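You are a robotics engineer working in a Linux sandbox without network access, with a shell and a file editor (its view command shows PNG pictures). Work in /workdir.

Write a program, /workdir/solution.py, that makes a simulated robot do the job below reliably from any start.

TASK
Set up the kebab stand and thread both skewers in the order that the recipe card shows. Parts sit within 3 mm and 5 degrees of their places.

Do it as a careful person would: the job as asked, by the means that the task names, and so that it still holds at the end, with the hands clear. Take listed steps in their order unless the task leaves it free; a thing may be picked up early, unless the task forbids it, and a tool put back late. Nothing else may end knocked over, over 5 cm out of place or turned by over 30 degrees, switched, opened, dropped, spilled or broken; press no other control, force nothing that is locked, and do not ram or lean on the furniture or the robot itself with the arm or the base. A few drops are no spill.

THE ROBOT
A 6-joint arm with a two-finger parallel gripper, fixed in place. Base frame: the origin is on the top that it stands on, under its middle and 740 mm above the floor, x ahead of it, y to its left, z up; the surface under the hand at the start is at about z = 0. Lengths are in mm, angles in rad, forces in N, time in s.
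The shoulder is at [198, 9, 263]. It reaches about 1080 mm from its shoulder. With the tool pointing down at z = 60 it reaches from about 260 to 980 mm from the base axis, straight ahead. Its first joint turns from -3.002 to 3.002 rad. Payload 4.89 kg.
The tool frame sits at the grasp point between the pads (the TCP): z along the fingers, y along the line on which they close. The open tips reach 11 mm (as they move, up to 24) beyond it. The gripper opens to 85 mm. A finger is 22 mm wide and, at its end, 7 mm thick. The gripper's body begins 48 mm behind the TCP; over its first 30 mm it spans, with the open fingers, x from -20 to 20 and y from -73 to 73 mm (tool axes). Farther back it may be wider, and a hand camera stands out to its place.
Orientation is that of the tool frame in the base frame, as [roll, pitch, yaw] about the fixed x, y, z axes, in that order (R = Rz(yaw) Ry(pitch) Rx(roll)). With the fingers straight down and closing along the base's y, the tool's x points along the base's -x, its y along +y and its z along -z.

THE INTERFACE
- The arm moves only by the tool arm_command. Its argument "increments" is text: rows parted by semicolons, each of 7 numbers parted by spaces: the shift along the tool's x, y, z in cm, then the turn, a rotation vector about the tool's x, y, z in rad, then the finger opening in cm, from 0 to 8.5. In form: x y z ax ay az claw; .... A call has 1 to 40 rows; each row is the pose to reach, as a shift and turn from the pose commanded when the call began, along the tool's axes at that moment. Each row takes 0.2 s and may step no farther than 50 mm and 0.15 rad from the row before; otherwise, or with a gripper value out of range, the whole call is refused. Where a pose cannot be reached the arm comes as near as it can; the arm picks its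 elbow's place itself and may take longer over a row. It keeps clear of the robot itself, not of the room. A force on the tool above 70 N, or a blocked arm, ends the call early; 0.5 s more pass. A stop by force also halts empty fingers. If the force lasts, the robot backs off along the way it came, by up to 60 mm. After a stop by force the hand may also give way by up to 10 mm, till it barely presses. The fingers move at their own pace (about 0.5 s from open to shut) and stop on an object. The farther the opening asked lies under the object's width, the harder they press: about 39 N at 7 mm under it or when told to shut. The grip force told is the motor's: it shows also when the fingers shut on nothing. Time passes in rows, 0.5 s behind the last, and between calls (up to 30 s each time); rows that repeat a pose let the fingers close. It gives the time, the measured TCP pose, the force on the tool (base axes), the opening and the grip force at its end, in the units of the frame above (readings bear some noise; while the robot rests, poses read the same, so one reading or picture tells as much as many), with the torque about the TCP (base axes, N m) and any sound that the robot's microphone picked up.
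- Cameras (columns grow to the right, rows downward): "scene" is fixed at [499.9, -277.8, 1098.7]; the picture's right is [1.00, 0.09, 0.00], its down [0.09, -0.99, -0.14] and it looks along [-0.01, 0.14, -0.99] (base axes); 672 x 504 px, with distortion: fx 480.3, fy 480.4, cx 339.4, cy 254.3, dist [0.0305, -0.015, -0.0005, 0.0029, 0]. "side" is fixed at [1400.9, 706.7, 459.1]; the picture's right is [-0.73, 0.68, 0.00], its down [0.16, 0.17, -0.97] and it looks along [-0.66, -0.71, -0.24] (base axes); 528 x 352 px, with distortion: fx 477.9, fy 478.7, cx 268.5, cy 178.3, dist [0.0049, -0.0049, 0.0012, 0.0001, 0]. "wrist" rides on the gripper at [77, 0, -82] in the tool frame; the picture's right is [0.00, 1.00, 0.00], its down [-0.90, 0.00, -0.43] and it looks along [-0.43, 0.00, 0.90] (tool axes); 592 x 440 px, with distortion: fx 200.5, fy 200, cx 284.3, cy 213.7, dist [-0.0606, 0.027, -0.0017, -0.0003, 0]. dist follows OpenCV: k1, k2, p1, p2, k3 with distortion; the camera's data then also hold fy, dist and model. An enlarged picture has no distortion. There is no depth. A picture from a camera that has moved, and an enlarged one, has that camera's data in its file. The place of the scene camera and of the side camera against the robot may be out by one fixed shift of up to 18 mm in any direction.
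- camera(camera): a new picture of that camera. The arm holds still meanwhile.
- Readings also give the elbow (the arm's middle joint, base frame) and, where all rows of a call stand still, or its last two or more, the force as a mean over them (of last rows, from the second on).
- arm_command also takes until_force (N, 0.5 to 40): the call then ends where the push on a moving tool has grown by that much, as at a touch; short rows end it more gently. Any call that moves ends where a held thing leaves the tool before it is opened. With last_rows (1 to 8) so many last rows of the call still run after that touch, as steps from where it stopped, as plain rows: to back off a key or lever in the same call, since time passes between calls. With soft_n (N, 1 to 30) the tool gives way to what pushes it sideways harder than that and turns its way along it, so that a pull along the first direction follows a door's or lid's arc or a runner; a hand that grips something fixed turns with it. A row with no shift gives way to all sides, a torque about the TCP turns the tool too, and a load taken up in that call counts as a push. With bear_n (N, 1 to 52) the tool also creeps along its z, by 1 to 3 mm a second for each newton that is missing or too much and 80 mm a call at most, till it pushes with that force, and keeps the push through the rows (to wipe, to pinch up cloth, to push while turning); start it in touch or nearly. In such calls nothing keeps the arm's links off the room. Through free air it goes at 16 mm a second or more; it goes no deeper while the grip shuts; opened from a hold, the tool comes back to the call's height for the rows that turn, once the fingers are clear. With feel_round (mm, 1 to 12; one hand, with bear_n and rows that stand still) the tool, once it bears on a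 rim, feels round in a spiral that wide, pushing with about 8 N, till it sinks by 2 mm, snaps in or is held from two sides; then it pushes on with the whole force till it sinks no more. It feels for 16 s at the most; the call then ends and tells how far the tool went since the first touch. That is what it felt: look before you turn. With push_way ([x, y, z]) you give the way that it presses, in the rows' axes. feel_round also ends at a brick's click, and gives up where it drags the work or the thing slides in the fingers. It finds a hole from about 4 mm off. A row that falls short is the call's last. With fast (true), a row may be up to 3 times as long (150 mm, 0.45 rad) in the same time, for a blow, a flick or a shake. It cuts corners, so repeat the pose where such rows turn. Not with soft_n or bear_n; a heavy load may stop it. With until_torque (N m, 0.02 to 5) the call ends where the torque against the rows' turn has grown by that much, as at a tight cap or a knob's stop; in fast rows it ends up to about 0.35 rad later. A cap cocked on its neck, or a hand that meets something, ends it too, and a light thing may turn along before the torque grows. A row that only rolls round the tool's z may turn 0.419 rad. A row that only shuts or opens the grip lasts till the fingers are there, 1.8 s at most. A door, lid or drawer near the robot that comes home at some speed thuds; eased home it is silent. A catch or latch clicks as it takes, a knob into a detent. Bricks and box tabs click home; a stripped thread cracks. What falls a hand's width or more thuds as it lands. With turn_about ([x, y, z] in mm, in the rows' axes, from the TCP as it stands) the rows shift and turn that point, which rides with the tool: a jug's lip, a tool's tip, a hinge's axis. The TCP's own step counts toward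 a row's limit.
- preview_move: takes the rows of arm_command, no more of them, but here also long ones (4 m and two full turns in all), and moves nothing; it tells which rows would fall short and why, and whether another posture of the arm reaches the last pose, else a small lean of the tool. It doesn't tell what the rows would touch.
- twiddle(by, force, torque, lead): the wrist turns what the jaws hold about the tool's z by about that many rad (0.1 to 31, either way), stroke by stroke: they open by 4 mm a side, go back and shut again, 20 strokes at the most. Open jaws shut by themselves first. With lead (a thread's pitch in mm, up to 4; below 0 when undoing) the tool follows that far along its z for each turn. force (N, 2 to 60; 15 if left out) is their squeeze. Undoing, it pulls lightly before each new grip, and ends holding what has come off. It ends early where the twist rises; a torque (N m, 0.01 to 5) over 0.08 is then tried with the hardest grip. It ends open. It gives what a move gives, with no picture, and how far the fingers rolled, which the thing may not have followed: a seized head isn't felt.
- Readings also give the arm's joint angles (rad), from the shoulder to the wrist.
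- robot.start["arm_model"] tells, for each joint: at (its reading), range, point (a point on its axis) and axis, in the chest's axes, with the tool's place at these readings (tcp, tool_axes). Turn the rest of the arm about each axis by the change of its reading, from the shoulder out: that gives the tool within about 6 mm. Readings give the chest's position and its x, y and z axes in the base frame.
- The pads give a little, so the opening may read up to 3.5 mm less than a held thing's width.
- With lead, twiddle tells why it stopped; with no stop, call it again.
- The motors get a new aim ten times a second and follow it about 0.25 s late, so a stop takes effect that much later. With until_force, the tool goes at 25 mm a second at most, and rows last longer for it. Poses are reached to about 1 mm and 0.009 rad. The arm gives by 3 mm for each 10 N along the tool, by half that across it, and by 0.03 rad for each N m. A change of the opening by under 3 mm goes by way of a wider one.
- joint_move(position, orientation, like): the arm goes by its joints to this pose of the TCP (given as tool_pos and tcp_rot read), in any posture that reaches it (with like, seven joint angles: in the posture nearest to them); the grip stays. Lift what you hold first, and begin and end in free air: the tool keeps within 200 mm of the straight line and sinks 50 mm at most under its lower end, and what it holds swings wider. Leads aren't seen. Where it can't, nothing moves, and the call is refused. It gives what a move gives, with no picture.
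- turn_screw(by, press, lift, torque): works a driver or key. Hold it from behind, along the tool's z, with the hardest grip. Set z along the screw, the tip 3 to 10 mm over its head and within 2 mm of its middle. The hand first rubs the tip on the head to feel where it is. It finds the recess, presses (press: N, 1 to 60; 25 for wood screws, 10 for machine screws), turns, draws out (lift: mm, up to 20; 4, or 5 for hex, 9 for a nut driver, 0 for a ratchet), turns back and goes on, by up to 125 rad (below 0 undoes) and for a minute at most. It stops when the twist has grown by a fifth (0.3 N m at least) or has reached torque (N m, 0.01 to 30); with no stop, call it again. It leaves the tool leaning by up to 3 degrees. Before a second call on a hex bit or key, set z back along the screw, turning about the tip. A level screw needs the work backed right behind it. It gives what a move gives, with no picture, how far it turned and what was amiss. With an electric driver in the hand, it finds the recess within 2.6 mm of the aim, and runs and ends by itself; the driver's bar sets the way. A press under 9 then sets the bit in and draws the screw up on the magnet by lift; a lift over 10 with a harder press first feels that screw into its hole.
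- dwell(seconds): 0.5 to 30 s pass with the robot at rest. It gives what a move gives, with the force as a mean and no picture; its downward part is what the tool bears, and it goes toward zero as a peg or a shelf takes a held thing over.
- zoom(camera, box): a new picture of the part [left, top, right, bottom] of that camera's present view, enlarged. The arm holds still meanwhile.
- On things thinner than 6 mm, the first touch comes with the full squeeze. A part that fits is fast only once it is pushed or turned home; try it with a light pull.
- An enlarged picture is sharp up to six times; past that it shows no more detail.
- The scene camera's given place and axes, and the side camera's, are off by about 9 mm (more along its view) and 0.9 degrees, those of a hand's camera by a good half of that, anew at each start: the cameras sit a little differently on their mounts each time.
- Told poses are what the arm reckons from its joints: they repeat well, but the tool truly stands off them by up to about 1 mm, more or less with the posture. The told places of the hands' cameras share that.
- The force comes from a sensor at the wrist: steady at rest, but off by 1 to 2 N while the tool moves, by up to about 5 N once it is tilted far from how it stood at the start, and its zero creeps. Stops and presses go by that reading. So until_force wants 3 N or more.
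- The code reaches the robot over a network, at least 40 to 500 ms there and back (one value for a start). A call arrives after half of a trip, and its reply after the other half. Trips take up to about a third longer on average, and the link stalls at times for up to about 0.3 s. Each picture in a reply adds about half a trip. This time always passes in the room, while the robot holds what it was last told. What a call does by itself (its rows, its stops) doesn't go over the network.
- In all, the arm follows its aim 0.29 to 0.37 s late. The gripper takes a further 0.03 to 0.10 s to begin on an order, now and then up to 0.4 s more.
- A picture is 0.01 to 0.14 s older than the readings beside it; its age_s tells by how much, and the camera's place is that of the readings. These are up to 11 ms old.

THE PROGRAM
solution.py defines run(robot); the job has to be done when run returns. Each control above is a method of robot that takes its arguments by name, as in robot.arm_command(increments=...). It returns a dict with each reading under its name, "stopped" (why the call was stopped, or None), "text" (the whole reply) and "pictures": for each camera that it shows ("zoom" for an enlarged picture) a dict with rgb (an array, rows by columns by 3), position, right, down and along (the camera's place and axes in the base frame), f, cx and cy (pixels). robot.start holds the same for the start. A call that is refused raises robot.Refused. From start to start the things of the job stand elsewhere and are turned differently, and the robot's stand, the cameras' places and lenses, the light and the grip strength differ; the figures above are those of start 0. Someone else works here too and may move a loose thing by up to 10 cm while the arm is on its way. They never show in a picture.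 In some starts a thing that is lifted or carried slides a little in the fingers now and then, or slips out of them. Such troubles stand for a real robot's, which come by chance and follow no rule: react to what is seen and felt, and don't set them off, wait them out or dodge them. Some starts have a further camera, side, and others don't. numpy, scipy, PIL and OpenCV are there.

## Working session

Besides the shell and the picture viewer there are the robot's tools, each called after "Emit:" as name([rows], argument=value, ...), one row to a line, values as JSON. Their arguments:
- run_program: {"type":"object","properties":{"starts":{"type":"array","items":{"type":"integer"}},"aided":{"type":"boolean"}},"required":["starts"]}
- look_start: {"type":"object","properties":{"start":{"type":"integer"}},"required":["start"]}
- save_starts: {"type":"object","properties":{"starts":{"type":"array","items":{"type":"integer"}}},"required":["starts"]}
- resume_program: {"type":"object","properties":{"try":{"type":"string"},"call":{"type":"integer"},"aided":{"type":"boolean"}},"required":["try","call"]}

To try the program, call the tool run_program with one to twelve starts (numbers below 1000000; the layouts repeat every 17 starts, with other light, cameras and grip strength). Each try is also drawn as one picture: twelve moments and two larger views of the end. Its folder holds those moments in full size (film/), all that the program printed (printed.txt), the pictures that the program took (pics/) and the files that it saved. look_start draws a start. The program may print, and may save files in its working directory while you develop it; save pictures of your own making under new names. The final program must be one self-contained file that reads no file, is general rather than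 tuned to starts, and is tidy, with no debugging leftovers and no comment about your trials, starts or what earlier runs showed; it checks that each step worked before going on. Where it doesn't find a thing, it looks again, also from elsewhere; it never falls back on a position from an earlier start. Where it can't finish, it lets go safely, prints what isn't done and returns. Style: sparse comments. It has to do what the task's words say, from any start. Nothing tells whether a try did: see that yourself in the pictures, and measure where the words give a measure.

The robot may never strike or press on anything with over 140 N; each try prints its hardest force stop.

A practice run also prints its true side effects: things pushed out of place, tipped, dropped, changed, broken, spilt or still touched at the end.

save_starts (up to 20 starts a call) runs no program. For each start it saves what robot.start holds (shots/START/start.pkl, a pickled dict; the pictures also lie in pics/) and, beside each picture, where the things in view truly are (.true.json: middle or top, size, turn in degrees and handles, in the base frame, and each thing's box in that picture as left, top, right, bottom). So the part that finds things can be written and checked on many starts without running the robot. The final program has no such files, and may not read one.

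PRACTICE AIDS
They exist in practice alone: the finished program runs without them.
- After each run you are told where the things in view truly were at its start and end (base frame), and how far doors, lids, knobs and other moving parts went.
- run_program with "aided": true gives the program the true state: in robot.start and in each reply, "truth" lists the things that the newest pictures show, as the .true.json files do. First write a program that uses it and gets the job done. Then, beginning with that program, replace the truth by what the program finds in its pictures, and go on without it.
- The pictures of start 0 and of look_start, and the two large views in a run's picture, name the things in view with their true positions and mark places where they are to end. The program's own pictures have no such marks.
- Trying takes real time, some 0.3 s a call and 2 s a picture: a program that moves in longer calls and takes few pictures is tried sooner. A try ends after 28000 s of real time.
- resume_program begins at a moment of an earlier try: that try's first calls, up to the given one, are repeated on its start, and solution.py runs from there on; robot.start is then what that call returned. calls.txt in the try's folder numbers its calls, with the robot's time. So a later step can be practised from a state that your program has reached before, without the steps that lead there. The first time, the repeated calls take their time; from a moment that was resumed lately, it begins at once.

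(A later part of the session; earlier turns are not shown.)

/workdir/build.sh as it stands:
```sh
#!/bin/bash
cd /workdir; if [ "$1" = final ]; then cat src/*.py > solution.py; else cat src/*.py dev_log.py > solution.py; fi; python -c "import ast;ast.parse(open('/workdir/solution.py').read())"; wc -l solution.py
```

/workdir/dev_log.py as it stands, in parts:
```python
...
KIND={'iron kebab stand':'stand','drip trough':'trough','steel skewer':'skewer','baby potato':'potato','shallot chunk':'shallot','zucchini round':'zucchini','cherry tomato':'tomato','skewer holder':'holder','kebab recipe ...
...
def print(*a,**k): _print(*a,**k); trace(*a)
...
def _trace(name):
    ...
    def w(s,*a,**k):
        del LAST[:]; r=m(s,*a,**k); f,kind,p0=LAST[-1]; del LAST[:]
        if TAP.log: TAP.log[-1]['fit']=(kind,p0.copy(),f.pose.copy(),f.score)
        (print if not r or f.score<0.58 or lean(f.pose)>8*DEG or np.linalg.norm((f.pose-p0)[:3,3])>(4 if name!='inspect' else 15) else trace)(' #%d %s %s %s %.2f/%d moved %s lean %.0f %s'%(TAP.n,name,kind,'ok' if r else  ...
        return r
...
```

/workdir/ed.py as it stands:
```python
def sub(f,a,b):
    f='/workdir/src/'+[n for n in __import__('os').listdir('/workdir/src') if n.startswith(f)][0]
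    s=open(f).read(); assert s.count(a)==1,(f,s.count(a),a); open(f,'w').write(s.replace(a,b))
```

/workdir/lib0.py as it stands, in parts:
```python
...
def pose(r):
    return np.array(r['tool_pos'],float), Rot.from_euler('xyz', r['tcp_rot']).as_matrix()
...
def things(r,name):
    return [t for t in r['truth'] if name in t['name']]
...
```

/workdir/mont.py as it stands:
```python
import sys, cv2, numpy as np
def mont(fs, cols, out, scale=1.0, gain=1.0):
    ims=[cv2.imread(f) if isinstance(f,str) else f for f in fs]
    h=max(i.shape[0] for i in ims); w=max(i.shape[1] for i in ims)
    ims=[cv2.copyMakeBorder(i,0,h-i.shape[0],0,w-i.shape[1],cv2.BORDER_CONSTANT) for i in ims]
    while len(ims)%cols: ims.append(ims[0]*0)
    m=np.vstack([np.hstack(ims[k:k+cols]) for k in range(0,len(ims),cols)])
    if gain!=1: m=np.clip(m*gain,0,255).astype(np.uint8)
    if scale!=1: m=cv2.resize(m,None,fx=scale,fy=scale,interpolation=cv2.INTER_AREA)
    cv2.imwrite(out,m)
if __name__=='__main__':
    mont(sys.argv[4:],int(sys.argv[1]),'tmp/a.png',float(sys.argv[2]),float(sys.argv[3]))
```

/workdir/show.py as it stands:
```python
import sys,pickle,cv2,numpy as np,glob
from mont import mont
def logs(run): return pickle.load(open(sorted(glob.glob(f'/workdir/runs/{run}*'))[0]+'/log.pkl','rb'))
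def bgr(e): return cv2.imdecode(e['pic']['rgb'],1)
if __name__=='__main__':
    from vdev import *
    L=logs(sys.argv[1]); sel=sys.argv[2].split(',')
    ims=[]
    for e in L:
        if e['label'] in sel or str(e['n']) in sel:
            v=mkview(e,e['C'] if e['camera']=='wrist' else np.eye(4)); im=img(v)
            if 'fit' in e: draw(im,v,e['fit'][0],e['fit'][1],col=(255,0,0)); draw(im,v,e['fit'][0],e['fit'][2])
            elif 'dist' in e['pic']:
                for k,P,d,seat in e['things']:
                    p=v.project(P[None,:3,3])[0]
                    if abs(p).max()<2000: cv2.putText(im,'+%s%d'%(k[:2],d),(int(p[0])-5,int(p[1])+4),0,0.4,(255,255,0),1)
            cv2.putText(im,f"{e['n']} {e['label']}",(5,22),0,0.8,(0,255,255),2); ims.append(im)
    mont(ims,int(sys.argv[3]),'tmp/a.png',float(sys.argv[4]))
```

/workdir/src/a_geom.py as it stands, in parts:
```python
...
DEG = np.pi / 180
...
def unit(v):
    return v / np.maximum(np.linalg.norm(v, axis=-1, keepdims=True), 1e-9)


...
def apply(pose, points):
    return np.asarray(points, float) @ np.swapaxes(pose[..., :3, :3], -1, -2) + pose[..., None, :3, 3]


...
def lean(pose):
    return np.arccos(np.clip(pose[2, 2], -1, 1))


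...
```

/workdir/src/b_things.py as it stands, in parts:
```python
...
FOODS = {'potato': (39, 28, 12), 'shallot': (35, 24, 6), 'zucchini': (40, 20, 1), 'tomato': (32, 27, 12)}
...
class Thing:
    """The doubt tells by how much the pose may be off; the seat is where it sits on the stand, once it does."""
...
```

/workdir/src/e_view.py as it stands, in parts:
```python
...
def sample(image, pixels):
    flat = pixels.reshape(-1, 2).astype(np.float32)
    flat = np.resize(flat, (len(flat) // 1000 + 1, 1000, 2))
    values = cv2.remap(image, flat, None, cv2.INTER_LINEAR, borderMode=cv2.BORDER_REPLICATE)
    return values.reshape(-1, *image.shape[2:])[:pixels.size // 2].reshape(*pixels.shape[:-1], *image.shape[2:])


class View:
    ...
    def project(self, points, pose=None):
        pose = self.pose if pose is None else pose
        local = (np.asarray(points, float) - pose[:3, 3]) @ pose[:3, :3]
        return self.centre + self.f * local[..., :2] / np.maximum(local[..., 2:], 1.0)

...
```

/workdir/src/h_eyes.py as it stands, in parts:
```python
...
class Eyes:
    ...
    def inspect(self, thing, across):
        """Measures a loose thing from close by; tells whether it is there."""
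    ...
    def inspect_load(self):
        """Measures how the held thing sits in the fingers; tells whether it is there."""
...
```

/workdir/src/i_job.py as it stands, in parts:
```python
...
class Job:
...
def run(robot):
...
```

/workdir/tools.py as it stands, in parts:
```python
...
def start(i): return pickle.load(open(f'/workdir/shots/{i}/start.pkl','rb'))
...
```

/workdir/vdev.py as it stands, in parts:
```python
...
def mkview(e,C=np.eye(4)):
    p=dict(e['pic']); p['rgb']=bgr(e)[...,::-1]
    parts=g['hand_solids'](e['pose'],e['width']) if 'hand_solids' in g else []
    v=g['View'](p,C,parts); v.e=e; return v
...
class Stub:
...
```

View /workdir/tmp/a.png

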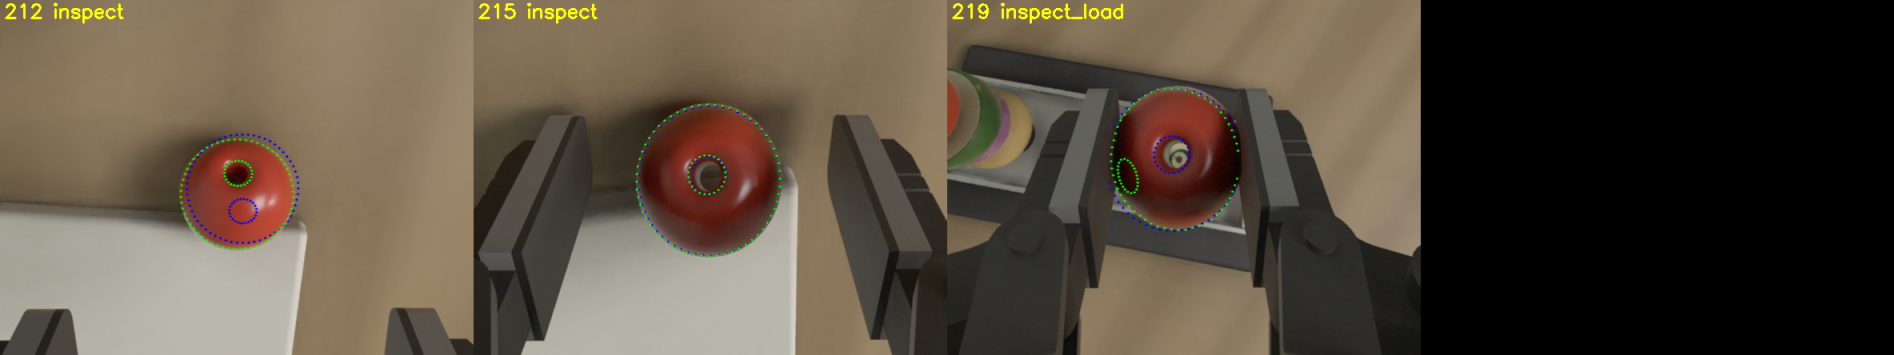

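View /workdir/runs/018_start28/film.png

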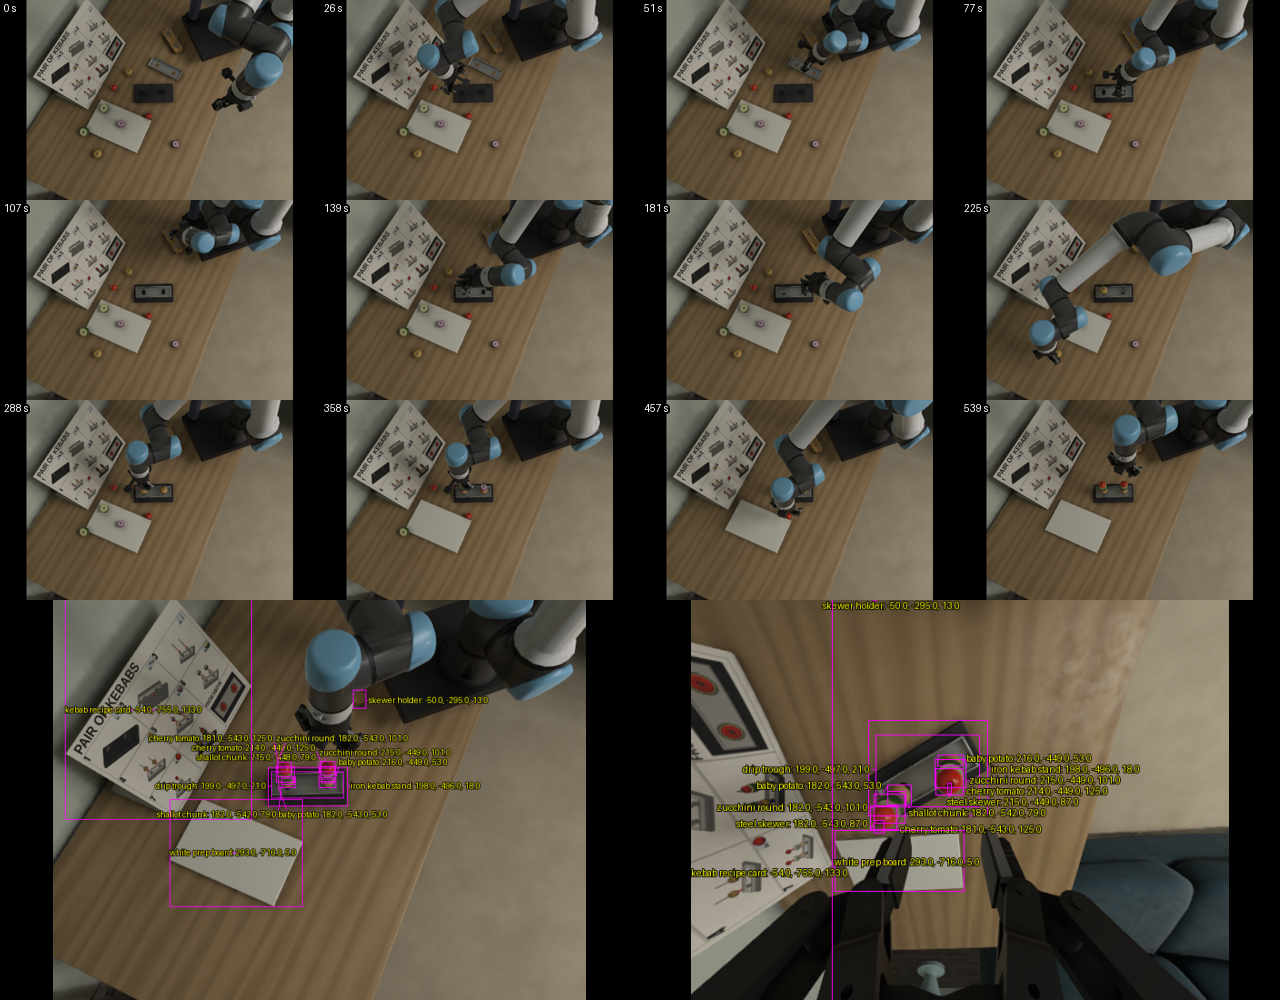

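```bash
cd /workdir; cat devlib.py ed.py tools.py | head -90; python - <<'E'
from show import logs
L=logs('018_start28'); e=[e for e in L if e['n']==219][0]; print(e['truth'][3])
E
```

```text
import numpy as np, glob
from tools import *
KIND={'iron kebab stand':'stand','drip trough':'trough','steel skewer':'skewer','baby potato':'potato','shallot chunk':'shallot','zucchini round':'zucchini','cherry tomato':'tomato','skewer holder':'holder','kebab recipe card':'card','white prep board':'board'}
def load(*mods):
    g={}
    for f in sorted(glob.glob('/workdir/src/*.py')):
        if f.split('/')[-1][0] in mods: exec(compile(open(f).read(),f,'exec'),g)
    return g
def true_pose(g,t):
    k=KIND[t['name']]; c=np.array(t['centre'],float); shift,turn=g['shift'],g['turn']; yaw=np.radians(t['yaw'])
    if k in('stand','trough'): return k,shift(c[0],c[1],t['foot_top_z'][0])@turn(z=yaw)
    if k=='holder': return k,shift(c[0],c[1],0)@turn(z=yaw+np.pi/2)
    if k=='board': return k,shift(c[0],c[1],0)@turn(z=yaw+(np.pi/2 if t['size'][0]<t['size'][1] else 0))
    if k=='card': return k,shift(c[0],c[1],0)@turn(z=yaw)@shift(0,-96.5,0)
    if k=='skewer': return k,shift(c[0],c[1],c[2]-50.5)
    return k,shift(*c)
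def layout(g,i):
    out=[]
    for j in range(i%17,200,17):
        for t in truth(j):
            k,P=true_pose(g,t)
            if not any(o.kind==k and np.linalg.norm(o.place-P[:3,3])<8 for o in out): 
                out.append(g['Thing'](k,P)); out[-1].tilt=t['tilt']
    if not any(o.kind=='holder' for o in out):
        a,b=[o.place for o in out if o.kind=='skewer']; d=b-a
        out.append(g['Thing']('holder',g['shift'](*((a+b)/2)[:2],0)@g['turn'](z=np.arctan2(d[1],d[0]))))
    if i%17==10:
        out.append(g['Thing']('card',g['shift'](-102,-566,0)@g['turn'](z=np.radians(135.8)))); out.append(g['Thing']('board',g['shift'](255,-662,0)@g['turn'](z=np.radians(47))))
    return out
def sub(f,a,b):
    f='/workdir/src/'+[n for n in __import__('os').listdir('/workdir/src') if n.startswith(f)][0]
    s=open(f).read(); assert s.count(a)==1,(f,s.count(a),a); open(f,'w').write(s.replace(a,b))
import json,pickle,glob,numpy as np,cv2
def truth(i):
    seen={}
    for f in glob.glob(f'/workdir/shots/{i}/pics/*.true.json'):
        for t in json.load(open(f))['things']: seen[(t['name'],tuple(t['centre']))]=t
    return list(seen.values())
def start(i): return pickle.load(open(f'/workdir/shots/{i}/start.pkl','rb'))
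def loadpic(f):
    p=json.load(open(f[:-4]+'.json'))
    for k in ('position','right','down','along','dist'):
        if k in p: p[k]=np.array(p[k])
    p['rgb']=cv2.imread(f)[...,::-1].copy(); return p
def project(p,P):
    d=np.asarray(P,float)-p['position']; z=d@p['along']; x=d@p['right']/z; y=d@p['down']/z
    if 'dist' in p:
        k1,k2,p1,p2,k3=p['dist']; r=x*x+y*y; g=1+r*(k1+r*(k2+r*k3))
        x,y=x*g+2*p1*x*y+p2*(r+2*x*x),y*g+p1*(r+2*y*y)+2*p2*x*y
    return np.stack([p['cx']+p['f']*x,p['cy']+p.get('fy',p['f'])*y],-1)
def ortho(p,x0,x1,y0,y1,z,mm):
    X,Y=np.meshgrid(np.arange(x0,x1,mm),np.arange(y1,y0,-mm))
    uv=project(p,np.stack([X,Y,X*0+z],-1)).astype(np.float32)
    return cv2.remap(p['rgb'],uv[...,0],uv[...,1],cv2.INTER_LINEAR)
{'name': 'baby potato', 'centre': [216.0, -449.0, 53.0], 'size': [39.0, 39.0, 28.0], 'yaw': 64.0, 'tilt': 0, 'foot_top_z': [39.0, 67.0]}
```

```bash
cd /workdir; cat > regress.py <<'E'
import sys
from vdev import *
from multiprocessing import Pool
from tools import start
def mkjob(run,e):
    i=int(run.split('start')[1]); rob=Stub(); rob.start=start(i%17)
    job=Job(rob); arm=job.arm; arm.pose,arm.q,arm.width=e['pose'],e['q'],e['width']; arm.opening=arm.width
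    for k,P,d,seat in e['things']:
        t=Thing(k,P,d); t.seat=seat; arm.things.append(t)
    job.eyes.correction=e['C']; job.eyes.tables=e['tables']
    if e['load']:
        arm.hold=e['hold']; arm.load=min([t for t in arm.things if t.kind==e['load']],key=lambda t:np.linalg.norm(t.place-(arm.pose@arm.hold)[:3,3]))
    return job
def one(run):
    out=[]
    for e in logs(run):
        if e['label'] not in('inspect','inspect_load') or 'fit' not in e or not e['truth'] or e['fit'][0] not in KINDS: continue
        job=mkjob(run,e); v=mkview(e,e['C']); job.eyes.close_up=lambda *a:v; kind,p0,p1,sc=e['fit']
        if e['label']=='inspect':
            t=min([t for t in job.arm.things if t.kind==kind],key=lambda t:np.linalg.norm(t.place-p0[:3,3]))
            ok=job.eyes.inspect(t,1.5 if t.doubt==2 else min(2+t.doubt/3,10))
        else: t=job.arm.load; ok=job.eyes.inspect_load()
        c=[(np.array(u['centre'],float)-(t.pose@[0,0,{'trough':8.5,'skewer':50.5}.get(kind,0),1])[:3],min(u['tilt'],180-u['tilt'])) for u in e['truth'] if KIND[u['name']]==kind]
        if not c: continue
        d,tilt=min(c,key=lambda x:np.linalg.norm(x[0])); l=lean(t.pose)/DEG; l=min(l,180-l)
        out.append((run,e['n'],e['label'],kind,bool(ok),np.round(d,1),tilt,round(l)))
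    return out
KINDS=list(FOODS)+['skewer','trough']
if __name__=='__main__':
    runs=sorted(r.split('/')[-2] for p in sys.argv[1:] for r in glob.glob(f'/workdir/runs/{p}*/log.pkl'))
    with Pool(2) as p: R=sum(p.map(one,runs),[])
    bad=[r for r in R if (r[4] and (np.linalg.norm(r[5])>3.5 or abs(r[6]-r[7])>7)) or (not r[4] and np.linalg.norm(r[5])<10)]
    for r in bad: print(*r)
    ok=[r for r in R if r[4]]
    print(len(R),'fits; bad',len(bad),'median err',np.median([np.linalg.norm(r[5]) for r in ok]),'mean tilt err',np.mean([min(abs(r[6]-r[7]),10) for r in ok]))
E
export OMP_NUM_THREADS=1; time python regress.py 016 017 018
```

```text
018_start2 175 inspect_load zucchini True [0.8 2.6 2.4] 0 2
018_start28 219 inspect_load tomato True [ 0.2 -0.5 -4.1] 3 53
413 fits; bad 2 median err 1.3601470508735443 mean tilt err 0.29975429975429974
real	2m10.119s
user	4m10.088s
sys	0m0.579s
```

```bash
cd /workdir; python - <<'E'
from ed import sub
sub('f',"""        if face and face * unit(eye - cloud.mean(0))[2] < 0.2:
            continue
""","""        facing = face * unit(eye - cloud.mean(0))[2]
        if face and facing < 0.2:
            continue
""")
sub('f',"holes += [hole] * count","holes += [hole and (facing < THROUGH or kind not in FOODS)] * count")
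sub('f',"""defaults=(0, False))
""","""defaults=(0, False))
THROUGH = np.cos(14 * DEG)
""")
sub('f','''    """How well the near mouth of a piece's bore shows as a dark spot, for each pose."""''','''    """How well the near mouth of a piece's bore shows, for each pose: it is dark unless seen right through."""''')
sub('f',"""    light = (sample(view.colour, view.project(apply(poses, rings))) @ [1, 0.7, 0]).reshape(-1, 2, 2, 12).mean(2)
    return np.tanh((light[:, 1] - light[:, 0]) / 0.2).mean(1) * np.clip(5 * np.abs(facing) - 1.5, 0, 1)
""","""    inner, outer = sample(view.colour, view.project(apply(poses, rings))).reshape(-1, 2, 2, 12, 3).mean(2).swapaxes(0, 1)
    darker, other_hue = (outer - inner) @ [1, 0.7, 0], np.linalg.norm((outer - inner)[..., 1:], axis=2) - 0.1
    contrast = np.where(np.abs(facing)[:, None] > THROUGH, np.maximum(darker, other_hue), darker)
    return np.tanh(contrast / 0.2).mean(1) * np.clip(5 * np.abs(facing) - 1.5, 0, 1)
""")
E
export OMP_NUM_THREADS=1; time python regress.py 016 017 018
```

```text
018_start2 175 inspect_load zucchini True [0.8 2.6 2.4] 0 2
413 fits; bad 1 median err 1.3601470508735443 mean tilt err 0.27764127764127766
real	1m45.470s
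user	3m24.496s
sys	0m0.465s
```

```bash
cd /workdir; python - <<'E'
s=open('dev_log.py').read()
s=s.replace("f.score<0.58 or lean(f.pose)>8*DEG or","f.score<0.55 or lean(f.pose)>(8 if name!='inspect' else 35)*DEG or")
open('dev_log.py','w').write(s)
E
./build.sh
```

```text
1438 solution.py
```

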